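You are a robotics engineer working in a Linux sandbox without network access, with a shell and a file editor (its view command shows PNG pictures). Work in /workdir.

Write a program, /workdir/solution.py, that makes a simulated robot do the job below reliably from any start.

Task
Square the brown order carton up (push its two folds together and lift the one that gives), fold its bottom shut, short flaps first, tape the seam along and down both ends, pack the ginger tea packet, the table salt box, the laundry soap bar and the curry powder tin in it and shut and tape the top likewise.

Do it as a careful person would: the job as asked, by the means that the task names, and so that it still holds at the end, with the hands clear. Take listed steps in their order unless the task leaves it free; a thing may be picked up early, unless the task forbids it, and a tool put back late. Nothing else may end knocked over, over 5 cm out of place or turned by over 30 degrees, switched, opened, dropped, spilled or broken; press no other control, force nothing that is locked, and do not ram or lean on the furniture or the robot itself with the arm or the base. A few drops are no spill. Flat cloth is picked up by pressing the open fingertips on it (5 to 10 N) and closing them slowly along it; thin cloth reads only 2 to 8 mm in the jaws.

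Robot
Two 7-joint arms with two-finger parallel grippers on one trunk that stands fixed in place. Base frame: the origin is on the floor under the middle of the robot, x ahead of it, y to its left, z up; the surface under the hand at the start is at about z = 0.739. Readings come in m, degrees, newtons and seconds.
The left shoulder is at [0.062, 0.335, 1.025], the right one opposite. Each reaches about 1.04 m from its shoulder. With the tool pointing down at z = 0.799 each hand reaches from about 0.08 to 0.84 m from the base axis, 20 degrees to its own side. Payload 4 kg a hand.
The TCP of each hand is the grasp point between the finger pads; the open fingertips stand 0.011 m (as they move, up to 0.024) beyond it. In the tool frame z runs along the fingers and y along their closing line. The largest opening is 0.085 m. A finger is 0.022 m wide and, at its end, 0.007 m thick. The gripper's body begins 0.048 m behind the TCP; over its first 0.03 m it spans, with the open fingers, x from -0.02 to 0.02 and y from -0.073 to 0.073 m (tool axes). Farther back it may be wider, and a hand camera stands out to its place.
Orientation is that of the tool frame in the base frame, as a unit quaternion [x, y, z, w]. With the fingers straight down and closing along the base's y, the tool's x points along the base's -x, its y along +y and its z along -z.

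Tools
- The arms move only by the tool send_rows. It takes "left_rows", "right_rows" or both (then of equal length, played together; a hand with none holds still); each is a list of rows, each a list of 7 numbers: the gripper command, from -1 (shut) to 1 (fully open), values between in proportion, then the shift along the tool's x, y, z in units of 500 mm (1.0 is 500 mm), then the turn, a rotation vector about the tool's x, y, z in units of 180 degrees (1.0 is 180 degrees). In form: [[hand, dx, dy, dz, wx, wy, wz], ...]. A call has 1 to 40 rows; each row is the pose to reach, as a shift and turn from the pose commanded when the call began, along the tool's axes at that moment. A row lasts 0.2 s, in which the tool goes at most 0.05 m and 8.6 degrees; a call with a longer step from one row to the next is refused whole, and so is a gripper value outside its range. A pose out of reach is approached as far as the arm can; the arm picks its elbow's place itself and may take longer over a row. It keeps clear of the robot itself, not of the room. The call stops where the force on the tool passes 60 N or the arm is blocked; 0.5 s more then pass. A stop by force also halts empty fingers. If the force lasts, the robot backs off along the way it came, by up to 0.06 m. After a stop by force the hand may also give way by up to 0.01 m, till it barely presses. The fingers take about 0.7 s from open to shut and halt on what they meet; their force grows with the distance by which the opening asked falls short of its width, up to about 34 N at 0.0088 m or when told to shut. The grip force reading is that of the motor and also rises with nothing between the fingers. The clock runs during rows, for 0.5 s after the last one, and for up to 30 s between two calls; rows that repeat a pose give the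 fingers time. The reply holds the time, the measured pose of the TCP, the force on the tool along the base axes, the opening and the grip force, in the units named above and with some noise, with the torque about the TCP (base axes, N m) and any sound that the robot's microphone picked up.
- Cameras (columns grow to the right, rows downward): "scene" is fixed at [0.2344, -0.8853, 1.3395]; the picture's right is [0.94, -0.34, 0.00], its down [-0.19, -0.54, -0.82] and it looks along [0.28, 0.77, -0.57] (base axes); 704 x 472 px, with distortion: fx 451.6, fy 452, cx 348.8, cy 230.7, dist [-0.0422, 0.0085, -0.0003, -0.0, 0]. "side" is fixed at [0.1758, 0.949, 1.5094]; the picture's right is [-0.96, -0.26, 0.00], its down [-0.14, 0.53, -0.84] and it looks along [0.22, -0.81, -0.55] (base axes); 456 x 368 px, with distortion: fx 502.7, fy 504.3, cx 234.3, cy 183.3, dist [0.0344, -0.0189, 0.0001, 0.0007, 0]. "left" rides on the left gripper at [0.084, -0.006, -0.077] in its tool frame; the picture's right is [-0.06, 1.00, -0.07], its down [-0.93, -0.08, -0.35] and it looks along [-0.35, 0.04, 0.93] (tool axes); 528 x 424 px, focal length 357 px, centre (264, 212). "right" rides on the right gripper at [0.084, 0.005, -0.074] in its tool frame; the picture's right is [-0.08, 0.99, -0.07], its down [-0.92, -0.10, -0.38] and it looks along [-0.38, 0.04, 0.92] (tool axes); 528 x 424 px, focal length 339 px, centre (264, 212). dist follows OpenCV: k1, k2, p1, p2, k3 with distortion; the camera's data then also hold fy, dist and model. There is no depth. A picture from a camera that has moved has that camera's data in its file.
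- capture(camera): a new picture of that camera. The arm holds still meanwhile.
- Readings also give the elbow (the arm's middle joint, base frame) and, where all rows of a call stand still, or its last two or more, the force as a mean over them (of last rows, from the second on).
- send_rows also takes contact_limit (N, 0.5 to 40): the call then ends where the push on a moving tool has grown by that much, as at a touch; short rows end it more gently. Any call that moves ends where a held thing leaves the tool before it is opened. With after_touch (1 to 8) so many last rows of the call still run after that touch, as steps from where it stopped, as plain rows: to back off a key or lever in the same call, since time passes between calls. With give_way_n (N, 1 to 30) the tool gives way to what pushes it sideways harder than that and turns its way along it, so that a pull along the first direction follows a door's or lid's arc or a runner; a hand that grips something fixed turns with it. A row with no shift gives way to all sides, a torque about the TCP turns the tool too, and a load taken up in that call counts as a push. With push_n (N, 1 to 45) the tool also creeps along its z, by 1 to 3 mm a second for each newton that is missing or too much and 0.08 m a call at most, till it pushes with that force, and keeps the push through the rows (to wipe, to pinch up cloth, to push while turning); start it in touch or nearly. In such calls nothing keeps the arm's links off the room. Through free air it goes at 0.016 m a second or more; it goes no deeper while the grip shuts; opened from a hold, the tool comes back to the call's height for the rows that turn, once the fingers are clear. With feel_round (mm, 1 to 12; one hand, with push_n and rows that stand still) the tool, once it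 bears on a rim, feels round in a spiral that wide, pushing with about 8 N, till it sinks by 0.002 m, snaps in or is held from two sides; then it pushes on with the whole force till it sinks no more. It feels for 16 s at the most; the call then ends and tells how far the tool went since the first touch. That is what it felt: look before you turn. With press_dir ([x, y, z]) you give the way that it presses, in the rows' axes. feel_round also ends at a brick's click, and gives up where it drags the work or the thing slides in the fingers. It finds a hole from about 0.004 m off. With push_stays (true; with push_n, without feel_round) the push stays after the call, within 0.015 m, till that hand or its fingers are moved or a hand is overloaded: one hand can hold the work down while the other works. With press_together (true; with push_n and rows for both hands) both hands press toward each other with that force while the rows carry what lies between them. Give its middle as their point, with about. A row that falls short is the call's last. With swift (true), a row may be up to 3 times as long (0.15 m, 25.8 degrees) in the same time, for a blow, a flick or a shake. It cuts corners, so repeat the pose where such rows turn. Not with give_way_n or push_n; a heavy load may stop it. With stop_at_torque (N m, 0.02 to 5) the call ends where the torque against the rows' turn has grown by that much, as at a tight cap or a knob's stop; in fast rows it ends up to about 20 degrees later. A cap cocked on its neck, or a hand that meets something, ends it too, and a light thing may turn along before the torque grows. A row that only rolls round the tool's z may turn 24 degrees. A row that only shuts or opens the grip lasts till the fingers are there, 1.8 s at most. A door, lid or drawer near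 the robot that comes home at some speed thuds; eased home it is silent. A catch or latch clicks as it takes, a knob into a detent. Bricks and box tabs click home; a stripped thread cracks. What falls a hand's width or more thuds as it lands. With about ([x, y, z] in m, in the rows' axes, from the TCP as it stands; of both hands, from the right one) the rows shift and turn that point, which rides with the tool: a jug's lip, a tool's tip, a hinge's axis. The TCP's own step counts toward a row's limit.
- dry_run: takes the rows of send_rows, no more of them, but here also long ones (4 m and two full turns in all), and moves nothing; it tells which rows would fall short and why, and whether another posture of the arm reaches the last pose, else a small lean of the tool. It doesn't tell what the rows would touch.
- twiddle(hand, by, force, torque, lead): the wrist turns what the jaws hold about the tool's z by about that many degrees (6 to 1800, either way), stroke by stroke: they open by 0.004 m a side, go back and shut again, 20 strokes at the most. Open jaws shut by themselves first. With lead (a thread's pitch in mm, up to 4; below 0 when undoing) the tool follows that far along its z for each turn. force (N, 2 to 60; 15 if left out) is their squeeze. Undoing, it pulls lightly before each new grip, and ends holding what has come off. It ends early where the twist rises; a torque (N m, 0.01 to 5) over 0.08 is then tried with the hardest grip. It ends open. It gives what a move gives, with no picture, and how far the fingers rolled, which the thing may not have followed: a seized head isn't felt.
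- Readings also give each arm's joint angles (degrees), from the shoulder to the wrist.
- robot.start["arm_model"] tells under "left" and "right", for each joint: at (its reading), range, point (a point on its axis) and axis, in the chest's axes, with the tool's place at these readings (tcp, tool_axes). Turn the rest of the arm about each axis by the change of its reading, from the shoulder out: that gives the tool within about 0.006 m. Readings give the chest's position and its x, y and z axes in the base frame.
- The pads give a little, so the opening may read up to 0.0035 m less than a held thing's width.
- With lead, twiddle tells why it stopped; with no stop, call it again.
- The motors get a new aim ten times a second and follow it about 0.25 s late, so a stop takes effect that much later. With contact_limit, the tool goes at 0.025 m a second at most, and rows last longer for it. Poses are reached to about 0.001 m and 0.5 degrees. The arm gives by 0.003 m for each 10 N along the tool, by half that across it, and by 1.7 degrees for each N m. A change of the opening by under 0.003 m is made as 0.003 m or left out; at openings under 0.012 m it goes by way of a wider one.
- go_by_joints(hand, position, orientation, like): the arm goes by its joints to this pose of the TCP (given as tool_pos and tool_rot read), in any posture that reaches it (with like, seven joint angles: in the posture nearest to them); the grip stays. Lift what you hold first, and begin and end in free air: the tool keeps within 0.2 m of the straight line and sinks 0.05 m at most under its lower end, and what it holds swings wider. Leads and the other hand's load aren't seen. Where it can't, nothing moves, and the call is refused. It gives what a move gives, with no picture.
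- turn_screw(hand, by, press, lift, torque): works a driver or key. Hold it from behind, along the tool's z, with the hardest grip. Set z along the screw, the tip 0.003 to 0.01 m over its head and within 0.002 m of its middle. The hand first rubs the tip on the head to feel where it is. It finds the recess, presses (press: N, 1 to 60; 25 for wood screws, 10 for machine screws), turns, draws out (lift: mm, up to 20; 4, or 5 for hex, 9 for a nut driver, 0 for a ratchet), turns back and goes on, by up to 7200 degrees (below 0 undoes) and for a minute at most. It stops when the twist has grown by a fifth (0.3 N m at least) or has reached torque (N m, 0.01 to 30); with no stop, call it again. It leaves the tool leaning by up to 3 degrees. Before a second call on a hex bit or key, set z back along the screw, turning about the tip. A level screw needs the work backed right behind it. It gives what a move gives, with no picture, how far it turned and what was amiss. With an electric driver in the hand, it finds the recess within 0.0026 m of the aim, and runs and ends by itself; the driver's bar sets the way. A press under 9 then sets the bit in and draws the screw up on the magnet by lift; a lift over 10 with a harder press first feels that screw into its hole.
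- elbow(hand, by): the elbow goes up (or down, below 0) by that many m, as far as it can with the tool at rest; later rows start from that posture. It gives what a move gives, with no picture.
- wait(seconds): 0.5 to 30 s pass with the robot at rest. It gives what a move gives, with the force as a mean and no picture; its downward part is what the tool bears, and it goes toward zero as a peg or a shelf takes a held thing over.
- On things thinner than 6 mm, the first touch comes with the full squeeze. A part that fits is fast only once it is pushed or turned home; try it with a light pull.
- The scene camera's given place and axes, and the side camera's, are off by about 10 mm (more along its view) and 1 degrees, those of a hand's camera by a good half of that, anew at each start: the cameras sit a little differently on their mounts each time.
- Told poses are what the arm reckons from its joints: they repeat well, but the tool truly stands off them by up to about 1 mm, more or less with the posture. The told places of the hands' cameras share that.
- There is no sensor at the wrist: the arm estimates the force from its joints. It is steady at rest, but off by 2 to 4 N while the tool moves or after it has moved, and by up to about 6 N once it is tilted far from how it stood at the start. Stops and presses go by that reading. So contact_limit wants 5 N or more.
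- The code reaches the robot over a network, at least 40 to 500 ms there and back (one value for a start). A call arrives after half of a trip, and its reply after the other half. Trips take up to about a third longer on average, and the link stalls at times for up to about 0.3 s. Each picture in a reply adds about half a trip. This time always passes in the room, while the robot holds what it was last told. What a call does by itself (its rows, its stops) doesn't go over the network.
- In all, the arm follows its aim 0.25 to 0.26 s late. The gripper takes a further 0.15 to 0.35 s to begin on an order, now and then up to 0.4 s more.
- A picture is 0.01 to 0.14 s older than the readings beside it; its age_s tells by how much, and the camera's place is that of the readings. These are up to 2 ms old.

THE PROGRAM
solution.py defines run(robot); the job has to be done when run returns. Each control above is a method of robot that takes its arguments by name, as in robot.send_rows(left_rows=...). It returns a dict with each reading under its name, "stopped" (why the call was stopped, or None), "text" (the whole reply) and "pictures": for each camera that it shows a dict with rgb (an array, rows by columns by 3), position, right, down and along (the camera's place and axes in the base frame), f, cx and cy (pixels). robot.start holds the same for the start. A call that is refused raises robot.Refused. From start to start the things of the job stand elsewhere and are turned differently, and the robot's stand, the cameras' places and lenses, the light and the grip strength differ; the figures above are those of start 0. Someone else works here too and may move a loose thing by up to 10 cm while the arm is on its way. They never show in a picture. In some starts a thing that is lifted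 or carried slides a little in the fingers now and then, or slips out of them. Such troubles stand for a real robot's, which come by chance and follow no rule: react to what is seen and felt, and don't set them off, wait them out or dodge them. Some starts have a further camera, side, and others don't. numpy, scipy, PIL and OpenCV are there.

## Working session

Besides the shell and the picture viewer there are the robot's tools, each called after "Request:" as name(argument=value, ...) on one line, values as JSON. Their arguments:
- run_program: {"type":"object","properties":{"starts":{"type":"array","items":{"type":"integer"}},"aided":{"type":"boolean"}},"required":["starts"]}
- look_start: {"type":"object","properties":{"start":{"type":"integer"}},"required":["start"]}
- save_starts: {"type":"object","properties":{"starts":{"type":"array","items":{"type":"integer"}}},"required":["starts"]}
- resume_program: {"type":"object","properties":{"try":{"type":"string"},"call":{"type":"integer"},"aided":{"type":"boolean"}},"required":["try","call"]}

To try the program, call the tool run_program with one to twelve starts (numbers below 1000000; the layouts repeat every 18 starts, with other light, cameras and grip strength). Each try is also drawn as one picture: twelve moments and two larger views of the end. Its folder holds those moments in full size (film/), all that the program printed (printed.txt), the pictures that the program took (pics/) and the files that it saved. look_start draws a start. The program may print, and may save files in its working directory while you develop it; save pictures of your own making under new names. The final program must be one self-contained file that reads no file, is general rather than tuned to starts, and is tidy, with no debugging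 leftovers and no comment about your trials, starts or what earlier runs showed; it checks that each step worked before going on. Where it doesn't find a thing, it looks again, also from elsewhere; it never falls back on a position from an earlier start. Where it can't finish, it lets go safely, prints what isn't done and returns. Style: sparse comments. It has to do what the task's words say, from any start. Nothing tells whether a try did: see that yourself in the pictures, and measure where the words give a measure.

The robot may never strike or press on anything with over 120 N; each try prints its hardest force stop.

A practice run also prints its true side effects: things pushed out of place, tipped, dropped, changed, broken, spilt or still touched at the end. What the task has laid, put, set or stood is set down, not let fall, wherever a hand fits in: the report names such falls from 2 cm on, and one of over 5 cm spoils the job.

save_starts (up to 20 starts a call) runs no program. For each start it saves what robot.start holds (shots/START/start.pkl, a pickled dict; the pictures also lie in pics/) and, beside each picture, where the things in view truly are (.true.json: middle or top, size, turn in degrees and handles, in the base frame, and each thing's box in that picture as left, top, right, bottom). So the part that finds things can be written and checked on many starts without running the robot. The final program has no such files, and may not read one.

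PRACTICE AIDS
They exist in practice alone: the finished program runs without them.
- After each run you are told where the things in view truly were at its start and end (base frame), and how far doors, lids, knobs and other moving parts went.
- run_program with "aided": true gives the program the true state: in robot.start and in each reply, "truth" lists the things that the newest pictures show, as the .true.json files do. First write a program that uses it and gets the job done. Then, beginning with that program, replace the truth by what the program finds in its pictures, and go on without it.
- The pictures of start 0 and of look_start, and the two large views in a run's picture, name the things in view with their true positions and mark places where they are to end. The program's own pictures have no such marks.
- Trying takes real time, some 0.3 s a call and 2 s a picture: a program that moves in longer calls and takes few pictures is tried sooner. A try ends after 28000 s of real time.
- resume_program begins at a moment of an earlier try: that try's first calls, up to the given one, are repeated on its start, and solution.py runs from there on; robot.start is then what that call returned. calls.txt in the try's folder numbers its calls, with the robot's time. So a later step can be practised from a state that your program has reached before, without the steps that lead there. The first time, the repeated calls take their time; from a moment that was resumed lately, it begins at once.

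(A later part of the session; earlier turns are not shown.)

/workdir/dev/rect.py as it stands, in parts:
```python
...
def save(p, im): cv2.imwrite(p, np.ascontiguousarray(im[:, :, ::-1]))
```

Request:
run_program(starts=[3074,3075,3076,3077,3078,3079,3080,3081,3082,3083])

```text
start 3074: the program ran to its end; ended at 1431 s after 552 calls; force stops 0; side effects: none; picture: runs/101_start3074/film.png
truly, at the start (base frame, m): brown order carton middle [0.524, -0.171, 0.737], turned -125.0 degrees; ginger tea packet middle [0.353, 0.266, 0.753], turned -102.0 degrees; brown order carton inside top [0.488, -0.146, 0.814], turned -125.0 degrees; table salt box middle [0.385, 0.049, 0.755], turned -117.0 degrees; laundry soap bar middle [0.555, 0.195, 0.752], turned -160.0 degrees; curry powder tin middle [0.498, 0.088, 0.756], turned 49.0 degrees; brown order carton back top flap middle [0.51, -0.345, 0.746], turned to 0.0 degrees (shut 90.0, open 0.0); brown order carton right top flap middle [0.49, -0.367, 0.739], turned to -0.0 degrees (shut 90.0, open 0.0); brown order carton back wall middle [0.438, -0.294, 0.746], turned to 178.0 degrees (shut 90.0, open 0.0); brown order carton front top flap middle [0.597, -0.222, 0.737], turned to 0.0 degrees (shut 90.0, open 0.0); brown order carton left top flap middle [0.611, -0.196, 0.743], turned to 0.0 degrees (shut 90.0, open 0.0); brown order carton right wall middle [0.42, -0.319, 0.739], turned to 2.0 degrees (shut 90.0, open 0.0); brown order carton left wall middle [0.541, -0.147, 0.743], turned to 2.0 degrees (shut 90.0, open 0.0); red tape gun middle [0.605, -0.584, 0.764], turned 47.0 degrees; brown order carton back bottom flap middle [0.365, -0.243, 0.746], turned to 0.0 degrees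 (shut 90.0, open 0.0); brown order carton right bottom flap middle [0.351, -0.27, 0.739], turned to -0.0 degrees (shut 90.0, open 0.0)
truly, at the end (base frame, m): brown order carton middle [0.472, -0.038, 0.787], turned 14.0 degrees; ginger tea packet middle [0.457, -0.121, 0.76], turned -76.0 degrees; brown order carton inside top [0.49, -0.113, 0.743], turned 14.0 degrees; table salt box middle [0.456, -0.123, 0.798], turned -76.0 degrees; laundry soap bar middle [0.53, -0.107, 0.759], turned 104.0 degrees; curry powder tin middle [0.532, -0.105, 0.797], turned 13.0 degrees; brown order carton back top flap middle [0.505, -0.149, 0.838], turned to 90.2 degrees (shut 90.0, open 0.0); brown order carton front top flap middle [0.481, -0.075, 0.838], turned to 90.3 degrees (shut 90.0, open 0.0); brown order carton left top flap middle [0.426, -0.127, 0.834], turned to 90.0 degrees (shut 90.0, open 0.0); brown order carton right top flap middle [0.56, -0.097, 0.834], turned to 90.0 degrees (shut 90.0, open 0.0); brown order carton back wall middle [0.514, -0.186, 0.787], turned to 92.5 degrees (shut 90.0, open 0.0); brown order carton left wall middle [0.389, -0.138, 0.787], turned to 87.5 degrees (shut 90.0, open 0.0); brown order carton right wall middle [0.597, -0.087, 0.787], turned to 87.5 degrees (shut 90.0, open 0.0); brown order carton back bottom flap middle [0.505, -0.149, 0.737], turned to 90.0 degrees (shut 90.0, open 0.0); brown order carton left bottom flap middle [0.426, -0.127, 0.741], turned to 89.7 degrees (shut 90.0, open 0.0); brown order carton front bottom flap middle [0.481, -0.075, 0.737], turned to 90.0 degrees (shut 90.0, open 0.0)
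truly, parts that move: brown order carton back top flap turns from 90 (shut) to 0 (open) degrees: 0 at the start, -80.7 to 90.4 on the way, 90.2 at the end; brown order carton right top flap turns from 90 (shut) to 0 (open) degrees: -0 at the start, -2.5 to 95.4 on the way, 90 at the end; brown order carton back wall turns from 90 (shut) to 0 (open) degrees: 178 at the start, 46.7 to 178 on the way, 92.5 at the end; brown order carton front top flap turns from 90 (shut) to 0 (open) degrees: 0 at the start, -77.2 to 90.5 on the way, 90.3 at the end; brown order carton left top flap turns from 90 (shut) to 0 (open) degrees: 0 at the start, -2.8 to 98.2 on the way, 90 at the end; brown order carton right wall turns from 90 (shut) to 0 (open) degrees: 2 at the start, 2 to 133.3 on the way, 87.5 at the end; brown order carton left wall turns from 90 (shut) to 0 (open) degrees: 2 at the start, 2 to 133.3 on the way, 87.5 at the end; brown order carton back bottom flap turns from 90 (shut) to 0 (open) degrees: 0 at the start, 0 to 90.3 on the way, 90 at the end
Setback: the fingers missed the curry powder tin
The carton is packed and sealed.

start 3075: the program ran to its end; ended at 124 s after 40 calls; force stops 0; side effects: none; picture: runs/101_start3075/film.png
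truly, at the start (base frame, m): brown order carton middle [0.342, -0.182, 0.741], turned -86.0 degrees; ginger tea packet middle [0.374, 0.031, 0.757], turned -156.0 degrees; brown order carton inside top [0.298, -0.185, 0.817], turned -86.0 degrees; table salt box middle [0.616, 0.056, 0.759], turned -158.0 degrees; laundry soap bar middle [0.609, -0.103, 0.756], turned 138.0 degrees; curry powder tin middle [0.531, 0.152, 0.76], turned 163.0 degrees; brown order carton back top flap middle [0.441, -0.326, 0.75], turned to 0.0 degrees (shut 90.0, open 0.0); brown order carton right top flap middle [0.439, -0.356, 0.743], turned to -0.0 degrees (shut 90.0, open 0.0); brown order carton back wall middle [0.353, -0.332, 0.75], turned to 178.0 degrees (shut 90.0, open 0.0); brown order carton right wall middle [0.355, -0.362, 0.743], turned to 2.0 degrees (shut 90.0, open 0.0); brown order carton front top flap middle [0.431, -0.176, 0.741], turned to 0.0 degrees (shut 90.0, open 0.0); brown order carton left top flap middle [0.425, -0.147, 0.747], turned to 0.0 degrees (shut 90.0, open 0.0); brown order carton back bottom flap middle [0.264, -0.338, 0.75], turned to 0.0 degrees (shut 90.0, open 0.0); brown order carton right bottom flap middle [0.27, -0.368, 0.743], turned to -0.0 degrees (shut 90.0, open 0.0); carton leaflet middle [0.774, -0.296, 0.872], turned -107.0 degrees; brown order carton left wall middle [0.34, -0.152, 0.747], turned to 2.0 degrees (shut 90.0, open 0.0)
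truly, at the end (base frame, m): brown order carton middle [0.342, -0.182, 0.741], turned -86.0 degrees; ginger tea packet middle [0.374, 0.031, 0.757], turned -156.0 degrees; brown order carton inside top [0.298, -0.185, 0.817], turned -86.0 degrees; table salt box middle [0.616, 0.056, 0.759], turned -158.0 degrees; laundry soap bar middle [0.609, -0.103, 0.756], turned 138.0 degrees; curry powder tin middle [0.531, 0.152, 0.76], turned 163.0 degrees
truly, parts that move: brown order carton back top flap turns from 90 (shut) to 0 (open) degrees: 0 at the start, 0 to 0 on the way, 0 at the end; brown order carton right top flap turns from 90 (shut) to 0 (open) degrees: -0 at the start, -0 to -0 on the way, -0 at the end; brown order carton back wall turns from 90 (shut) to 0 (open) degrees: 178 at the start, 178 to 178 on the way, 178 at the end; brown order carton right wall turns from 90 (shut) to 0 (open) degrees: 2 at the start, 2 to 2 on the way, 2 at the end; brown order carton front top flap turns from 90 (shut) to 0 (open) degrees: 0 at the start, 0 to 0 on the way, 0 at the end; brown order carton left top flap turns from 90 (shut) to 0 (open) degrees: 0 at the start, 0 to 0 on the way, 0 at the end; brown order carton back bottom flap turns from 90 (shut) to 0 (open) degrees: 0 at the start, 0 to 0 on the way, 0 at the end; brown order carton right bottom flap turns from 90 (shut) to 0 (open) degrees: -0 at the start, -0 to -0 on the way, -0 at the end
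Setback: the table is not to be felt
Setback: the table is not to be felt
Setback: the table is not to be felt
Setback: the table is not to be felt
Setback: the table is not to be felt
Could not find the things (trying again did not help). Not done: find the things, move the goods aside, draw the carton in, square the carton up, turn it bottom up, line it up, shut and tape the bottom, put the tape gun aside, turn it upright, line it up again, spread the top flaps, pack the goods, shut and tape the top, put the tape gun back.

start 3076: the program ran to its end; ended at 1183 s after 496 calls; force stops 0; side effects: none; picture: runs/101_start3076/film.png
truly, at the start (base frame, m): brown order carton middle [0.631, -0.185, 0.733], turned -130.0 degrees; ginger tea packet middle [0.683, 0.081, 0.749], turned 164.0 degrees; brown order carton inside top [0.597, -0.156, 0.809], turned -130.0 degrees; table salt box middle [0.388, -0.147, 0.751], turned -46.0 degrees; laundry soap bar middle [0.422, 0.041, 0.748], turned -45.0 degrees; curry powder tin middle [0.763, -0.014, 0.752], turned 151.0 degrees; brown order carton back wall middle [0.535, -0.3, 0.742], turned to 178.0 degrees (shut 90.0, open 0.0); brown order carton right wall middle [0.516, -0.323, 0.735], turned to 2.0 degrees (shut 90.0, open 0.0); brown order carton back top flap middle [0.603, -0.357, 0.742], turned to 0.0 degrees (shut 90.0, open 0.0); brown order carton right top flap middle [0.581, -0.377, 0.735], turned to -0.0 degrees (shut 90.0, open 0.0); brown order carton back bottom flap middle [0.467, -0.243, 0.742], turned to 0.0 degrees (shut 90.0, open 0.0); brown order carton right bottom flap middle [0.451, -0.269, 0.735], turned to -0.0 degrees (shut 90.0, open 0.0); brown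 order carton front top flap middle [0.699, -0.241, 0.733], turned to 0.0 degrees (shut 90.0, open 0.0); brown order carton front bottom flap middle [0.563, -0.128, 0.733], turned to 0.0 degrees (shut 90.0, open 0.0); brown order carton left wall middle [0.65, -0.161, 0.739], turned to 2.0 degrees (shut 90.0, open 0.0); brown order carton left bottom flap middle [0.585, -0.107, 0.739], turned to 0.0 degrees (shut 90.0, open 0.0)
truly, at the end (base frame, m): brown order carton middle [0.482, -0.073, 0.783], turned 14.0 degrees; ginger tea packet middle [0.465, -0.156, 0.756], turned 104.0 degrees; brown order carton inside top [0.501, -0.148, 0.739], turned 14.0 degrees; table salt box middle [0.465, -0.157, 0.794], turned -76.0 degrees; laundry soap bar middle [0.539, -0.139, 0.755], turned -76.0 degrees; brown order carton front top flap middle [0.492, -0.11, 0.834], turned to 90.3 degrees (shut 90.0, open 0.0); brown order carton back top flap middle [0.513, -0.185, 0.834], turned to 90.3 degrees (shut 90.0, open 0.0); brown order carton left top flap middle [0.435, -0.164, 0.83], turned to 90.0 degrees (shut 90.0, open 0.0); brown order carton right top flap middle [0.569, -0.132, 0.83], turned to 90.0 degrees (shut 90.0, open 0.0); brown order carton back wall middle [0.522, -0.222, 0.783], turned to 91.1 degrees (shut 90.0, open 0.0); brown order carton left wall middle [0.398, -0.173, 0.783], turned to 88.9 degrees (shut 90.0, open 0.0); brown order carton right wall middle [0.606, -0.122, 0.783], turned to 88.9 degrees (shut 90.0, open 0.0); brown order carton front bottom flap middle [0.492, -0.11, 0.733], turned to 90.0 degrees (shut 90.0, open 0.0); brown order carton back bottom flap middle [0.513, -0.185, 0.733], turned to 90.0 degrees (shut 90.0, open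 0.0); brown order carton left bottom flap middle [0.435, -0.164, 0.736], turned to 89.7 degrees (shut 90.0, open 0.0)
truly, parts that move: brown order carton back wall turns from 90 (shut) to 0 (open) degrees: 178 at the start, 46.7 to 178 on the way, 91.1 at the end; brown order carton right wall turns from 90 (shut) to 0 (open) degrees: 2 at the start, 2 to 133.3 on the way, 88.9 at the end; brown order carton back top flap turns from 90 (shut) to 0 (open) degrees: 0 at the start, -79.1 to 90.3 on the way, 90.3 at the end; brown order carton right top flap turns from 90 (shut) to 0 (open) degrees: -0 at the start, -1.6 to 94.9 on the way, 90 at the end; brown order carton back bottom flap turns from 90 (shut) to 0 (open) degrees: 0 at the start, 0 to 90.3 on the way, 90 at the end; brown order carton right bottom flap turns from 90 (shut) to 0 (open) degrees: -0 at the start, -0 to 94.5 on the way, 89.7 at the end; brown order carton front top flap turns from 90 (shut) to 0 (open) degrees: 0 at the start, -79.6 to 90.6 on the way, 90.3 at the end; brown order carton front bottom flap turns from 90 (shut) to 0 (open) degrees: 0 at the start, 0 to 90.5 on the way, 90 at the end
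The carton is packed and sealed.

start 3077: the program ran to its end; ended at 1271 s after 522 calls; force stops 0; side effects: none; picture: runs/101_start3077/film.png
truly, at the start (base frame, m): brown order carton middle [0.515, 0.007, 0.746], turned -71.0 degrees; ginger tea packet middle [0.343, 0.229, 0.762], turned 49.0 degrees; brown order carton inside top [0.473, -0.008, 0.822], turned -71.0 degrees; table salt box middle [0.285, 0.405, 0.764], turned -116.0 degrees; laundry soap bar middle [0.591, 0.37, 0.761], turned 117.0 degrees; curry powder tin middle [0.476, 0.312, 0.765], turned -131.0 degrees; brown order carton back bottom flap middle [0.48, -0.164, 0.755], turned to 0.0 degrees (shut 90.0, open 0.0); brown order carton front bottom flap middle [0.431, -0.023, 0.746], turned to 0.0 degrees (shut 90.0, open 0.0); brown order carton left bottom flap middle [0.425, 0.007, 0.752], turned to 0.0 degrees (shut 90.0, open 0.0); brown order carton back wall middle [0.564, -0.135, 0.755], turned to 178.0 degrees (shut 90.0, open 0.0); brown order carton right bottom flap middle [0.494, -0.191, 0.748], turned to -0.0 degrees (shut 90.0, open 0.0); brown order carton left wall middle [0.505, 0.035, 0.752], turned to 2.0 degrees (shut 90.0, open 0.0); brown order carton right wall middle [0.574, -0.164, 0.748], turned to 2.0 degrees (shut 90.0, open 0.0); brown order carton back top flap middle [0.648, -0.106, 0.755], turned to 0.0 degrees (shut 90.0, open 0.0); brown order carton left top flap middle [0.585, 0.063, 0.752], turned to 0.0 degrees (shut 90.0, open 0.0); brown order carton front top flap middle [0.599, 0.036, 0.746], turned to 0.0 degrees (shut 90.0, open 0.0)
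truly, at the end (base frame, m): brown order carton middle [0.436, 0.051, 0.796], turned 25.0 degrees; ginger tea packet middle [0.503, -0.006, 0.769], turned -66.0 degrees; brown order carton inside top [0.468, -0.019, 0.752], turned 25.0 degrees; table salt box middle [0.502, -0.003, 0.807], turned -66.0 degrees; laundry soap bar middle [0.434, -0.036, 0.768], turned 115.0 degrees; curry powder tin middle [0.433, -0.037, 0.806], turned 163.0 degrees; brown order carton front top flap middle [0.452, 0.016, 0.847], turned to 90.3 degrees (shut 90.0, open 0.0); brown order carton back top flap middle [0.484, -0.054, 0.847], turned to 90.2 degrees (shut 90.0, open 0.0); brown order carton left top flap middle [0.405, -0.048, 0.843], turned to 90.0 degrees (shut 90.0, open 0.0); brown order carton right top flap middle [0.53, 0.009, 0.843], turned to 90.0 degrees (shut 90.0, open 0.0); brown order carton back wall middle [0.5, -0.089, 0.796], turned to 90.1 degrees (shut 90.0, open 0.0); brown order carton left wall middle [0.371, -0.064, 0.796], turned to 89.9 degrees (shut 90.0, open 0.0); brown order carton right wall middle [0.565, 0.025, 0.796], turned to 89.9 degrees (shut 90.0, open 0.0); brown order carton left bottom flap middle [0.405, -0.048, 0.749], turned to 89.7 degrees (shut 90.0, open 0.0); brown order carton back bottom flap middle [0.484, -0.054, 0.746], turned to 90.0 degrees (shut 90.0, open 0.0); brown order carton front bottom flap middle [0.452, 0.016, 0.746], turned to 90.0 degrees (shut 90.0, open 0.0)
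truly, parts that move: brown order carton back bottom flap turns from 90 (shut) to 0 (open) degrees: 0 at the start, 0 to 90.3 on the way, 90 at the end; brown order carton front bottom flap turns from 90 (shut) to 0 (open) degrees: 0 at the start, 0 to 90.6 on the way, 90 at the end; brown order carton left bottom flap turns from 90 (shut) to 0 (open) degrees: 0 at the start, -0.2 to 94.3 on the way, 89.7 at the end; brown order carton back wall turns from 90 (shut) to 0 (open) degrees: 178 at the start, 46.8 to 178 on the way, 90.1 at the end; brown order carton right bottom flap turns from 90 (shut) to 0 (open) degrees: -0 at the start, -0.3 to 94.5 on the way, 89.7 at the end; brown order carton left wall turns from 90 (shut) to 0 (open) degrees: 2 at the start, 2 to 133.2 on the way, 89.9 at the end; brown order carton right wall turns from 90 (shut) to 0 (open) degrees: 2 at the start, 2 to 133.2 on the way, 89.9 at the end; brown order carton back top flap turns from 90 (shut) to 0 (open) degrees: 0 at the start, -80.1 to 90.3 on the way, 90.2 at the end
The carton is packed and sealed.

start 3078: the program ran to its end; ended at 1570 s after 582 calls; force stops 0; side effects: none; picture: runs/101_start3078/film.png
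truly, at the start (base frame, m): brown order carton middle [0.46, -0.254, 0.74], turned -91.0 degrees; ginger tea packet middle [0.32, 0.086, 0.757], turned -19.0 degrees; brown order carton inside top [0.416, -0.253, 0.817], turned -91.0 degrees; table salt box middle [0.578, 0.218, 0.759], turned 7.0 degrees; laundry soap bar middle [0.47, -0.008, 0.756], turned -162.0 degrees; curry powder tin middle [0.416, 0.238, 0.76], turned 12.0 degrees; brown order carton back top flap middle [0.545, -0.407, 0.75], turned to 0.0 degrees (shut 90.0, open 0.0); brown order carton back wall middle [0.456, -0.404, 0.75], turned to 178.0 degrees (shut 90.0, open 0.0); brown order carton front top flap middle [0.549, -0.257, 0.74], turned to 0.0 degrees (shut 90.0, open 0.0); brown order carton left top flap middle [0.546, -0.226, 0.747], turned to 0.0 degrees (shut 90.0, open 0.0); brown order carton left wall middle [0.461, -0.224, 0.747], turned to 2.0 degrees (shut 90.0, open 0.0); brown order carton back bottom flap middle [0.367, -0.402, 0.75], turned to 0.0 degrees (shut 90.0, open 0.0); brown order carton front bottom flap middle [0.371, -0.252, 0.74], turned to 0.0 degrees (shut 90.0, open 0.0); brown order carton left bottom flap middle [0.376, -0.222, 0.747], turned to 0.0 degrees (shut 90.0, open 0.0); red tape gun middle [0.467, -0.606, 0.768], turned 53.0 degrees; carton leaflet middle [0.779, -0.226, 0.871], turned -85.0 degrees
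truly, at the end (base frame, m): brown order carton middle [0.47, -0.066, 0.791], turned 15.0 degrees; ginger tea packet middle [0.453, -0.153, 0.804], turned -76.0 degrees; brown order carton inside top [0.49, -0.14, 0.746], turned 15.0 degrees; table salt box middle [0.454, -0.151, 0.766], turned -75.0 degrees; laundry soap bar middle [0.528, -0.133, 0.763], turned 105.0 degrees; curry powder tin middle [0.527, -0.13, 0.801], turned -2.0 degrees; brown order carton front top flap middle [0.48, -0.103, 0.842], turned to 90.3 degrees (shut 90.0, open 0.0); brown order carton back top flap middle [0.5, -0.177, 0.842], turned to 90.2 degrees (shut 90.0, open 0.0); brown order carton left top flap middle [0.424, -0.157, 0.838], turned to 90.0 degrees (shut 90.0, open 0.0); brown order carton right top flap middle [0.557, -0.123, 0.838], turned to 90.0 degrees (shut 90.0, open 0.0); brown order carton back wall middle [0.51, -0.214, 0.791], turned to 90.5 degrees (shut 90.0, open 0.0); brown order carton left wall middle [0.387, -0.167, 0.791], turned to 89.5 degrees (shut 90.0, open 0.0); brown order carton right wall middle [0.593, -0.113, 0.791], turned to 89.5 degrees (shut 90.0, open 0.0); brown order carton left bottom flap middle [0.424, -0.157, 0.744], turned to 89.7 degrees (shut 90.0, open 0.0); brown order carton back bottom flap middle [0.5, -0.177, 0.74], turned to 90.0 degrees (shut 90.0, open 0.0); brown order carton front bottom flap middle [0.48, -0.103, 0.74], turned to 90.0 degrees (shut 90.0, open 0.0)
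truly, parts that move: brown order carton back top flap turns from 90 (shut) to 0 (open) degrees: 0 at the start, -79.3 to 90.3 on the way, 90.2 at the end; brown order carton back wall turns from 90 (shut) to 0 (open) degrees: 178 at the start, 47.7 to 178 on the way, 90.5 at the end; brown order carton front top flap turns from 90 (shut) to 0 (open) degrees: 0 at the start, -79.1 to 90.6 on the way, 90.3 at the end; brown order carton left top flap turns from 90 (shut) to 0 (open) degrees: 0 at the start, -1.8 to 99 on the way, 90 at the end; brown order carton left wall turns from 90 (shut) to 0 (open) degrees: 2 at the start, 2 to 132.4 on the way, 89.5 at the end; brown order carton back bottom flap turns from 90 (shut) to 0 (open) degrees: 0 at the start, 0 to 90.3 on the way, 90 at the end; brown order carton front bottom flap turns from 90 (shut) to 0 (open) degrees: 0 at the start, 0 to 90.6 on the way, 90 at the end; brown order carton left bottom flap turns from 90 (shut) to 0 (open) degrees: 0 at the start, -0.5 to 93.9 on the way, 89.7 at the end
Setback: the left hand fell short
Setback: the fingers missed the curry powder tin
The carton is packed and sealed.

start 3079: the program ran to its end; ended at 1365 s after 602 calls; force stops 0; side effects: none; picture: runs/101_start3079/film.png
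truly, at the start (base frame, m): brown order carton middle [0.392, -0.12, 0.741], turned -107.0 degrees; ginger tea packet middle [0.412, 0.117, 0.757], turned 32.0 degrees; brown order carton inside top [0.35, -0.107, 0.818], turned -107.0 degrees; table salt box middle [0.573, 0.209, 0.759], turned 16.0 degrees; laundry soap bar middle [0.558, 0.103, 0.756], turned -152.0 degrees; curry powder tin middle [0.43, 0.287, 0.76], turned 84.0 degrees; brown order carton left top flap middle [0.482, -0.115, 0.747], turned to 0.0 degrees (shut 90.0, open 0.0); brown order carton front top flap middle [0.477, -0.145, 0.741], turned to 0.0 degrees (shut 90.0, open 0.0); carton leaflet middle [0.731, -0.244, 0.872], turned -85.0 degrees; brown order carton back top flap middle [0.434, -0.289, 0.75], turned to 0.0 degrees (shut 90.0, open 0.0); brown order carton left wall middle [0.401, -0.091, 0.747], turned to 2.0 degrees (shut 90.0, open 0.0); brown order carton right top flap middle [0.421, -0.316, 0.743], turned to -0.0 degrees (shut 90.0, open 0.0); brown order carton back wall middle [0.349, -0.263, 0.75], turned to 178.0 degrees (shut 90.0, open 0.0); brown order carton right wall middle [0.34, -0.292, 0.743], turned to 2.0 degrees (shut 90.0, open 0.0); brown order carton left bottom flap middle [0.32, -0.066, 0.747], turned to 0.0 degrees (shut 90.0, open 0.0); brown order carton front bottom flap middle [0.307, -0.094, 0.741], turned to 0.0 degrees (shut 90.0, open 0.0)
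truly, at the end (base frame, m): brown order carton middle [0.423, -0.093, 0.791], turned 19.0 degrees; ginger tea packet middle [0.413, -0.178, 0.764], turned -71.0 degrees; brown order carton inside top [0.448, -0.166, 0.747], turned 19.0 degrees; table salt box middle [0.412, -0.179, 0.802], turned -71.0 degrees; laundry soap bar middle [0.485, -0.153, 0.763], turned 109.0 degrees; curry powder tin middle [0.486, -0.153, 0.801], turned 93.0 degrees; brown order carton back top flap middle [0.461, -0.202, 0.842], turned to 90.3 degrees (shut 90.0, open 0.0); brown order carton left top flap middle [0.383, -0.188, 0.838], turned to 90.0 degrees (shut 90.0, open 0.0); brown order carton front top flap middle [0.436, -0.129, 0.842], turned to 90.3 degrees (shut 90.0, open 0.0); brown order carton right top flap middle [0.513, -0.144, 0.838], turned to 90.0 degrees (shut 90.0, open 0.0); brown order carton back wall middle [0.473, -0.239, 0.791], turned to 90.1 degrees (shut 90.0, open 0.0); brown order carton left wall middle [0.347, -0.201, 0.791], turned to 89.9 degrees (shut 90.0, open 0.0); brown order carton right wall middle [0.549, -0.131, 0.791], turned to 89.9 degrees (shut 90.0, open 0.0); brown order carton left bottom flap middle [0.383, -0.188, 0.745], turned to 89.7 degrees (shut 90.0, open 0.0); brown order carton back bottom flap middle [0.461, -0.202, 0.741], turned to 90.0 degrees (shut 90.0, open 0.0); brown order carton front bottom flap middle [0.436, -0.129, 0.741], turned to 90.0 degrees (shut 90.0, open 0.0)
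truly, parts that move: brown order carton left top flap turns from 90 (shut) to 0 (open) degrees: 0 at the start, -1.3 to 94.8 on the way, 90 at the end; brown order carton front top flap turns from 90 (shut) to 0 (open) degrees: 0 at the start, -78.9 to 90.7 on the way, 90.3 at the end; brown order carton back top flap turns from 90 (shut) to 0 (open) degrees: 0 at the start, -79.5 to 90.3 on the way, 90.3 at the end; brown order carton left wall turns from 90 (shut) to 0 (open) degrees: 2 at the start, 2 to 135 on the way, 89.9 at the end; brown order carton right top flap turns from 90 (shut) to 0 (open) degrees: -0 at the start, -2.1 to 95.4 on the way, 90 at the end; brown order carton back wall turns from 90 (shut) to 0 (open) degrees: 178 at the start, 45 to 178 on the way, 90.1 at the end; brown order carton right wall turns from 90 (shut) to 0 (open) degrees: 2 at the start, 2 to 135 on the way, 89.9 at the end; brown order carton left bottom flap turns from 90 (shut) to 0 (open) degrees: 0 at the start, -0.1 to 93.2 on the way, 89.7 at the end
Setback: the right hand lost what it held
The carton is packed and sealed.

start 3080: the program ran to its end; ended at 1254 s after 523 calls; force stops 0; side effects: none; picture: runs/101_start3080/film.png
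truly, at the start (base frame, m): brown order carton middle [0.592, -0.087, 0.751], turned -118.0 degrees; ginger tea packet middle [0.43, 0.049, 0.767], turned -110.0 degrees; brown order carton inside top [0.553, -0.066, 0.827], turned -118.0 degrees; table salt box middle [0.373, 0.182, 0.769], turned 155.0 degrees; laundry soap bar middle [0.647, 0.214, 0.766], turned -98.0 degrees; curry powder tin middle [0.601, 0.062, 0.77], turned 140.0 degrees; brown order carton back bottom flap middle [0.444, -0.178, 0.76], turned to 0.0 degrees (shut 90.0, open 0.0); brown order carton right bottom flap middle [0.433, -0.207, 0.753], turned to -0.0 degrees (shut 90.0, open 0.0); brown order carton back wall middle [0.523, -0.219, 0.76], turned to 178.0 degrees (shut 90.0, open 0.0); brown order carton left bottom flap middle [0.531, -0.021, 0.757], turned to 0.0 degrees (shut 90.0, open 0.0); brown order carton front bottom flap middle [0.513, -0.045, 0.751], turned to 0.0 degrees (shut 90.0, open 0.0); brown order carton right wall middle [0.509, -0.246, 0.753], turned to 2.0 degrees (shut 90.0, open 0.0); brown order carton left wall middle [0.606, -0.06, 0.757], turned to 2.0 degrees (shut 90.0, open 0.0); brown order carton back top flap middle [0.601, -0.261, 0.76], turned to 0.0 degrees (shut 90.0, open 0.0); brown order carton right top flap middle [0.584, -0.285, 0.753], turned to -0.0 degrees (shut 90.0, open 0.0); brown order carton front top flap middle [0.671, -0.128, 0.751], turned to 0.0 degrees (shut 90.0, open 0.0)
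truly, at the end (base frame, m): brown order carton middle [0.435, 0.033, 0.801], turned 24.0 degrees; ginger tea packet middle [0.433, -0.053, 0.814], turned -66.0 degrees; brown order carton inside top [0.466, -0.037, 0.757], turned 24.0 degrees; table salt box middle [0.433, -0.052, 0.776], turned 114.0 degrees; laundry soap bar middle [0.502, -0.023, 0.773], turned -66.0 degrees; curry powder tin middle [0.503, -0.021, 0.811], turned 119.0 degrees; brown order carton back top flap middle [0.484, -0.072, 0.852], turned to 90.3 degrees (shut 90.0, open 0.0); brown order carton left top flap middle [0.405, -0.064, 0.848], turned to 90.0 degrees (shut 90.0, open 0.0); brown order carton front top flap middle [0.451, -0.002, 0.852], turned to 90.3 degrees (shut 90.0, open 0.0); brown order carton right top flap middle [0.531, -0.01, 0.848], turned to 90.0 degrees (shut 90.0, open 0.0); brown order carton back wall middle [0.5, -0.107, 0.801], turned to 90.9 degrees (shut 90.0, open 0.0); brown order carton left wall middle [0.37, -0.081, 0.801], turned to 89.1 degrees (shut 90.0, open 0.0); brown order carton right wall middle [0.565, 0.006, 0.801], turned to 89.1 degrees (shut 90.0, open 0.0); brown order carton left bottom flap middle [0.405, -0.064, 0.754], turned to 89.7 degrees (shut 90.0, open 0.0); brown order carton back bottom flap middle [0.484, -0.072, 0.751], turned to 90.0 degrees (shut 90.0, open 0.0); brown order carton right bottom flap middle [0.531, -0.01, 0.754], turned to 89.7 degrees (shut 90.0, open 0.0)
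truly, parts that move: brown order carton back bottom flap turns from 90 (shut) to 0 (open) degrees: 0 at the start, 0 to 90.3 on the way, 90 at the end; brown order carton right bottom flap turns from 90 (shut) to 0 (open) degrees: -0 at the start, -0.5 to 94.2 on the way, 89.7 at the end; brown order carton back wall turns from 90 (shut) to 0 (open) degrees: 178 at the start, 46.9 to 178 on the way, 90.9 at the end; brown order carton left bottom flap turns from 90 (shut) to 0 (open) degrees: 0 at the start, 0 to 93.9 on the way, 89.7 at the end; brown order carton front bottom flap turns from 90 (shut) to 0 (open) degrees: 0 at the start, 0 to 90.6 on the way, 90 at the end; brown order carton right wall turns from 90 (shut) to 0 (open) degrees: 2 at the start, 2 to 133.1 on the way, 89.1 at the end; brown order carton left wall turns from 90 (shut) to 0 (open) degrees: 2 at the start, 2 to 133.1 on the way, 89.1 at the end; brown order carton back top flap turns from 90 (shut) to 0 (open) degrees: 0 at the start, -79.7 to 90.3 on the way, 90.3 at the end
The carton is packed and sealed.

start 3081: the program ran to its end; ended at 1255 s after 527 calls; force stops 0; side effects: none; picture: runs/101_start3081/film.png
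truly, at the start (base frame, m): brown order carton middle [0.518, -0.25, 0.736], turned -60.0 degrees; ginger tea packet middle [0.63, -0.049, 0.752], turned -38.0 degrees; brown order carton inside top [0.48, -0.272, 0.813], turned -60.0 degrees; table salt box middle [0.438, -0.014, 0.754], turned 134.0 degrees; laundry soap bar middle [0.71, 0.183, 0.751], turned -52.0 degrees; curry powder tin middle [0.564, 0.078, 0.755], turned -47.0 degrees; brown order carton back wall middle [0.594, -0.379, 0.745], turned to 178.0 degrees (shut 90.0, open 0.0); brown order carton back bottom flap middle [0.517, -0.424, 0.745], turned to 0.0 degrees (shut 90.0, open 0.0); brown order carton left wall middle [0.503, -0.224, 0.742], turned to 2.0 degrees (shut 90.0, open 0.0); brown order carton front bottom flap middle [0.442, -0.295, 0.736], turned to 0.0 degrees (shut 90.0, open 0.0); brown order carton right wall middle [0.609, -0.405, 0.739], turned to 2.0 degrees (shut 90.0, open 0.0); brown order carton left bottom flap middle [0.43, -0.267, 0.742], turned to 0.0 degrees (shut 90.0, open 0.0); brown order carton right bottom flap middle [0.536, -0.448, 0.739], turned to -0.0 degrees (shut 90.0, open 0.0); brown order carton back top flap middle [0.671, -0.335, 0.745], turned to 0.0 degrees (shut 90.0, open 0.0); brown order carton front top flap middle [0.595, -0.205, 0.736], turned to 0.0 degrees (shut 90.0, open 0.0); brown order carton left top flap middle [0.577, -0.181, 0.742], turned to 0.0 degrees (shut 90.0, open 0.0)
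truly, at the end (base frame, m): brown order carton middle [0.471, -0.038, 0.787], turned 14.0 degrees; ginger tea packet middle [0.454, -0.123, 0.759], turned -76.0 degrees; brown order carton inside top [0.489, -0.113, 0.742], turned 14.0 degrees; table salt box middle [0.453, -0.124, 0.797], turned 103.0 degrees; laundry soap bar middle [0.528, -0.106, 0.758], turned -76.0 degrees; curry powder tin middle [0.528, -0.106, 0.796], turned -122.0 degrees; brown order carton back top flap middle [0.501, -0.15, 0.837], turned to 90.3 degrees (shut 90.0, open 0.0); brown order carton front top flap middle [0.48, -0.075, 0.837], turned to 90.3 degrees (shut 90.0, open 0.0); brown order carton left top flap middle [0.424, -0.128, 0.833], turned to 90.0 degrees (shut 90.0, open 0.0); brown order carton right top flap middle [0.557, -0.097, 0.833], turned to 90.0 degrees (shut 90.0, open 0.0); brown order carton back wall middle [0.51, -0.187, 0.787], turned to 91.4 degrees (shut 90.0, open 0.0); brown order carton left wall middle [0.387, -0.138, 0.787], turned to 88.6 degrees (shut 90.0, open 0.0); brown order carton right wall middle [0.594, -0.087, 0.787], turned to 88.6 degrees (shut 90.0, open 0.0); brown order carton back bottom flap middle [0.501, -0.15, 0.736], turned to 90.0 degrees (shut 90.0, open 0.0); brown order carton left bottom flap middle [0.424, -0.128, 0.74], turned to 89.7 degrees (shut 90.0, open 0.0); brown order carton front bottom flap middle [0.48, -0.075, 0.736], turned to 90.0 degrees (shut 90.0, open 0.0)
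truly, parts that move: brown order carton back wall turns from 90 (shut) to 0 (open) degrees: 178 at the start, 46.5 to 178 on the way, 91.4 at the end; brown order carton back bottom flap turns from 90 (shut) to 0 (open) degrees: 0 at the start, 0 to 90.3 on the way, 90 at the end; brown order carton left wall turns from 90 (shut) to 0 (open) degrees: 2 at the start, 2 to 133.5 on the way, 88.6 at the end; brown order carton front bottom flap turns from 90 (shut) to 0 (open) degrees: 0 at the start, 0 to 90.5 on the way, 90 at the end; brown order carton right wall turns from 90 (shut) to 0 (open) degrees: 2 at the start, 2 to 133.5 on the way, 88.6 at the end; brown order carton left bottom flap turns from 90 (shut) to 0 (open) degrees: 0 at the start, -0.2 to 93.9 on the way, 89.7 at the end; brown order carton right bottom flap turns from 90 (shut) to 0 (open) degrees: -0 at the start, -0.1 to 94.2 on the way, 89.7 at the end; brown order carton back top flap turns from 90 (shut) to 0 (open) degrees: 0 at the start, -79.5 to 90.3 on the way, 90.3 at the end
The carton is packed and sealed.

start 3082: the program ran to its end; ended at 1579 s after 625 calls; force stops 0; side effects: none; picture: runs/101_start3082/film.png
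truly, at the start (base frame, m): brown order carton middle [0.524, -0.236, 0.738], turned -125.0 degrees; ginger tea packet middle [0.403, -0.032, 0.754], turned 13.0 degrees; brown order carton inside top [0.488, -0.21, 0.814], turned -125.0 degrees; table salt box middle [0.563, 0.045, 0.756], turned 36.0 degrees; laundry soap bar middle [0.346, -0.173, 0.753], turned -132.0 degrees; curry powder tin middle [0.617, -0.013, 0.757], turned 144.0 degrees; brown order carton back top flap middle [0.511, -0.409, 0.747], turned to 0.0 degrees (shut 90.0, open 0.0); brown order carton right top flap middle [0.49, -0.432, 0.74], turned to -0.0 degrees (shut 90.0, open 0.0); brown order carton back wall middle [0.438, -0.358, 0.747], turned to 178.0 degrees (shut 90.0, open 0.0); brown order carton front top flap middle [0.597, -0.287, 0.738], turned to 0.0 degrees (shut 90.0, open 0.0); brown order carton right wall middle [0.421, -0.383, 0.74], turned to 2.0 degrees (shut 90.0, open 0.0); brown order carton left top flap middle [0.611, -0.26, 0.744], turned to 0.0 degrees (shut 90.0, open 0.0); carton leaflet middle [0.793, -0.333, 0.869], turned -96.0 degrees; brown order carton left wall middle [0.542, -0.211, 0.744], turned to 2.0 degrees (shut 90.0, open 0.0); brown order carton back bottom flap middle [0.365, -0.307, 0.747], turned to 0.0 degrees (shut 90.0, open 0.0); brown order carton right bottom flap middle [0.351, -0.334, 0.74], turned to -0.0 degrees (shut 90.0, open 0.0)
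truly, at the end (base frame, m): brown order carton middle [0.479, -0.068, 0.788], turned 14.0 degrees; ginger tea packet middle [0.464, -0.153, 0.761], turned -75.0 degrees; brown order carton inside top [0.498, -0.143, 0.744], turned 14.0 degrees; table salt box middle [0.461, -0.155, 0.799], turned -76.0 degrees; laundry soap bar middle [0.537, -0.134, 0.76], turned -76.0 degrees; curry powder tin middle [0.537, -0.132, 0.798], turned 149.0 degrees; brown order carton front top flap middle [0.489, -0.105, 0.839], turned to 90.3 degrees (shut 90.0, open 0.0); brown order carton back top flap middle [0.511, -0.179, 0.839], turned to 90.2 degrees (shut 90.0, open 0.0); brown order carton left top flap middle [0.433, -0.159, 0.835], turned to 90.0 degrees (shut 90.0, open 0.0); brown order carton right top flap middle [0.566, -0.126, 0.835], turned to 90.0 degrees (shut 90.0, open 0.0); brown order carton back wall middle [0.52, -0.216, 0.788], turned to 91.2 degrees (shut 90.0, open 0.0); brown order carton left wall middle [0.396, -0.169, 0.788], turned to 88.8 degrees (shut 90.0, open 0.0); brown order carton right wall middle [0.603, -0.116, 0.788], turned to 88.8 degrees (shut 90.0, open 0.0); brown order carton left bottom flap middle [0.433, -0.159, 0.741], turned to 89.7 degrees (shut 90.0, open 0.0); brown order carton front bottom flap middle [0.489, -0.105, 0.738], turned to 90.0 degrees (shut 90.0, open 0.0); brown order carton back bottom flap middle [0.511, -0.179, 0.738], turned to 90.0 degrees (shut 90.0, open 0.0)
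truly, parts that move: brown order carton back top flap turns from 90 (shut) to 0 (open) degrees: 0 at the start, -80.5 to 90.3 on the way, 90.2 at the end; brown order carton right top flap turns from 90 (shut) to 0 (open) degrees: -0 at the start, -1.5 to 95.2 on the way, 90 at the end; brown order carton back wall turns from 90 (shut) to 0 (open) degrees: 178 at the start, 48.3 to 178 on the way, 91.2 at the end; brown order carton front top flap turns from 90 (shut) to 0 (open) degrees: 0 at the start, -78.5 to 90.6 on the way, 90.3 at the end; brown order carton right wall turns from 90 (shut) to 0 (open) degrees: 2 at the start, 2 to 131.7 on the way, 88.8 at the end; brown order carton left top flap turns from 90 (shut) to 0 (open) degrees: 0 at the start, -3.2 to 97.2 on the way, 90 at the end; brown order carton left wall turns from 90 (shut) to 0 (open) degrees: 2 at the start, 2 to 131.7 on the way, 88.8 at the end; brown order carton back bottom flap turns from 90 (shut) to 0 (open) degrees: 0 at the start, 0 to 90.3 on the way, 90 at the end
Setback: stopped in row 6 (left hand): the force on the tool changed by as much as was asked; the commanded pose now lies on the row's line, as far along as the tool got
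The carton is packed and sealed.

start 3083: the program ran to its end; ended at 1373 s after 581 calls; force stops 0; side effects: none; picture: runs/101_start3083/film.png
truly, at the start (base frame, m): brown order carton middle [0.375, -0.137, 0.732], turned -92.0 degrees; ginger tea packet middle [0.41, 0.251, 0.748], turned 75.0 degrees; brown order carton inside top [0.331, -0.136, 0.809], turned -92.0 degrees; table salt box middle [0.355, 0.041, 0.75], turned 12.0 degrees; laundry soap bar middle [0.481, 0.03, 0.747], turned 22.0 degrees; curry powder tin middle [0.458, 0.099, 0.751], turned 11.0 degrees; brown order carton back top flap middle [0.459, -0.29, 0.741], turned to 0.0 degrees (shut 90.0, open 0.0); brown order carton right top flap middle [0.454, -0.32, 0.735], turned to -0.0 degrees (shut 90.0, open 0.0); brown order carton back wall middle [0.37, -0.287, 0.741], turned to 178.0 degrees (shut 90.0, open 0.0); brown order carton right wall middle [0.369, -0.318, 0.735], turned to 2.0 degrees (shut 90.0, open 0.0); brown order carton front top flap middle [0.464, -0.141, 0.732], turned to 0.0 degrees (shut 90.0, open 0.0); brown order carton left top flap middle [0.461, -0.11, 0.739], turned to 0.0 degrees (shut 90.0, open 0.0); carton leaflet middle [0.715, -0.126, 0.863], turned -99.0 degrees; brown order carton back bottom flap middle [0.281, -0.284, 0.741], turned to 0.0 degrees (shut 90.0, open 0.0); brown order carton left wall middle [0.376, -0.107, 0.739], turned to 2.0 degrees (shut 90.0, open 0.0); brown order carton right bottom flap middle [0.284, -0.314, 0.735], turned to -0.0 degrees (shut 90.0, open 0.0)
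truly, at the end (base frame, m): brown order carton middle [0.401, -0.041, 0.783], turned 30.0 degrees; ginger tea packet middle [0.407, -0.127, 0.755], turned 119.0 degrees; brown order carton inside top [0.439, -0.107, 0.738], turned 30.0 degrees; table salt box middle [0.407, -0.126, 0.793], turned -60.0 degrees; laundry soap bar middle [0.473, -0.09, 0.754], turned -60.0 degrees; curry powder tin middle [0.474, -0.089, 0.792], turned -51.0 degrees; brown order carton right top flap middle [0.499, -0.073, 0.83], turned to 90.0 degrees (shut 90.0, open 0.0); brown order carton left top flap middle [0.38, -0.141, 0.83], turned to 90.0 degrees (shut 90.0, open 0.0); brown order carton back top flap middle [0.459, -0.141, 0.833], turned to 90.3 degrees (shut 90.0, open 0.0); brown order carton front top flap middle [0.42, -0.074, 0.833], turned to 90.3 degrees (shut 90.0, open 0.0); brown order carton right wall middle [0.532, -0.054, 0.783], turned to 89.8 degrees (shut 90.0, open 0.0); brown order carton left wall middle [0.347, -0.161, 0.783], turned to 89.8 degrees (shut 90.0, open 0.0); brown order carton back wall middle [0.477, -0.174, 0.783], turned to 90.2 degrees (shut 90.0, open 0.0); brown order carton left bottom flap middle [0.38, -0.141, 0.736], turned to 89.7 degrees (shut 90.0, open 0.0); brown order carton right bottom flap middle [0.499, -0.073, 0.736], turned to 89.7 degrees (shut 90.0, open 0.0); brown order carton back bottom flap middle [0.459, -0.141, 0.732], turned to 90.0 degrees (shut 90.0, open 0.0)
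truly, parts that move: brown order carton back top flap turns from 90 (shut) to 0 (open) degrees: 0 at the start, -79.1 to 90.3 on the way, 90.3 at the end; brown order carton right top flap turns from 90 (shut) to 0 (open) degrees: -0 at the start, -1.8 to 94.8 on the way, 90 at the end; brown order carton back wall turns from 90 (shut) to 0 (open) degrees: 178 at the start, 47 to 178 on the way, 90.2 at the end; brown order carton right wall turns from 90 (shut) to 0 (open) degrees: 2 at the start, 2 to 133 on the way, 89.8 at the end; brown order carton front top flap turns from 90 (shut) to 0 (open) degrees: 0 at the start, -78.4 to 90.6 on the way, 90.3 at the end; brown order carton left top flap turns from 90 (shut) to 0 (open) degrees: 0 at the start, -1.1 to 95.1 on the way, 90 at the end; brown order carton back bottom flap turns from 90 (shut) to 0 (open) degrees: 0 at the start, 0 to 90.3 on the way, 90 at the end; brown order carton left wall turns from 90 (shut) to 0 (open) degrees: 2 at the start, 2 to 133 on the way, 89.8 at the end
Setback: the table salt box has moved
Setback: the fingers missed the curry powder tin
The carton is packed and sealed.
```

```bash
cd /workdir; ls runs/101_start3075/pics | grep png | tr '\n' ' '; echo; ls runs/101_start3076/pics | grep png | tail -22 | tr '\n' ' '; python3 -c "
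from PIL import Image
import glob
a=sorted(glob.glob('runs/101_start3075/pics/*.png')); a=[f for f in a if '/000' not in f][:2]
a+=[sorted(glob.glob('runs/101_start3075/film/*'))[2]]
b=sorted(glob.glob('runs/101_start3076/pics/*.png'))
a+=[b[-16],b[-13],b[-12]]
print(a)
W=Image.new('RGB',(3*440,2*354))
for i,f in enumerate(a):
    W.paste(Image.open(f).convert('RGB').resize((440,354)),(i%3*440,i//3*354))
W.save('dev/m.png')"
```

```text
000_left.png 000_right.png 000_scene.png 000_side.png 005_left.png 006_right.png 015_left.png 016_right.png 025_left.png 026_right.png 035_left.png 036_right.png 046_left.png 047_right.png 
430_left.png 433_right.png 445_left.png 446_right.png 449_left.png 452_right.png 464_left.png 465_right.png 468_left.png 469_right.png 492_right.png 494_right.png 497_right.png 500_right.png 502_right.png 505_right.png 507_right.png 544_left.png 545_right.png 548_right.png 552_left.png 553_right.png ['runs/101_start3075/pics/005_left.png', 'runs/101_start3075/pics/006_right.png', 'runs/101_start3075/film/02_19s.png', 'runs/101_start3076/pics/464_left.png', 'runs/101_start3076/pics/469_right.png', 'runs/101_start3076/pics/492_right.png']
```

View /workdir/dev/m.png

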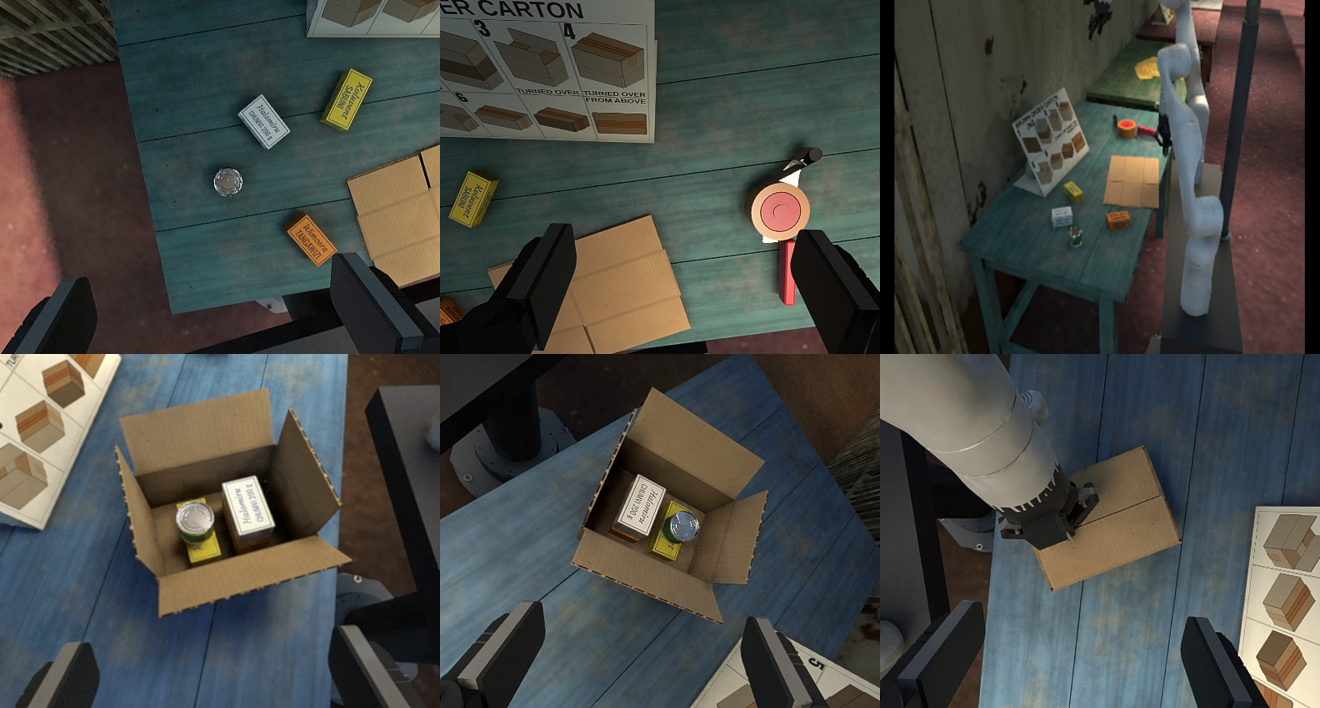

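```bash
cd /workdir && ls dev/*.py | tr '\n' ' '; ls shots | tr '\n' ' '; cat runs/101_start3075/pics/005_left.json | cut -c1-500 | tr -d '\n ' | cut -c1-500; echo; head -12 runs/101_start3075/calls.txt | tr '\n' ';'
```

```text
dev/_f.py dev/_sol.py dev/_vis.py dev/base.py dev/cand.py dev/dbg.py dev/e1.py dev/e2.py dev/e3.py dev/e4.py dev/e5.py dev/e6.py dev/e7.py dev/e8.py dev/e9.py dev/ed.py dev/edge_draw.py dev/edge_test.py dev/fake.py dev/fallen.py dev/flips.py dev/gun0.py dev/hook.py dev/kin.py dev/lay.py dev/lint.py dev/mk.py dev/mont.py dev/near.py dev/off.py dev/rect.py dev/stat.py dev/stub.py dev/sum.py dev/sumfake.py dev/tapes.py dev/top.py dev/vis.py dev/x1.py dev/x2.py dev/x_drop.py dev/x_edge.py dev/x_elbow.py dev/x_fallen.py dev/x_fine.py dev/x_fix.py dev/x_flap.py dev/x_g.py dev/x_once.py dev/x_p.py dev/x_probe.py dev/x_real.py dev/x_sag.py dev/x_slip.py dev/x_step.py 0 1 10 1007 1008 11 12 13 14 15 16 17 18 19 2 21 23 25 3 36 4 43 5 5003 5004 6 61 7 8 9 {"position":[0.6198,0.1587,1.3382],"right":[-0.2968,-0.955,0.0038],"down":[-0.9476,0.2951,0.1231],"along":[-0.1187,0.0329,-0.9924],"f":368.8,"cx":264.0,"cy":212.0,"age_s":0.104}

1 6.2 s send_rows;2 12.2 s send_rows;3 12.5 s capture;4 13.0 s capture;5 18.9 s send_rows;6 21.8 s send_rows;7 28.6 s send_rows;8 30.7 s send_rows;9 35.1 s send_rows;10 35.4 s capture;11 35.8 s capture;12 40.9 s send_rows;
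```

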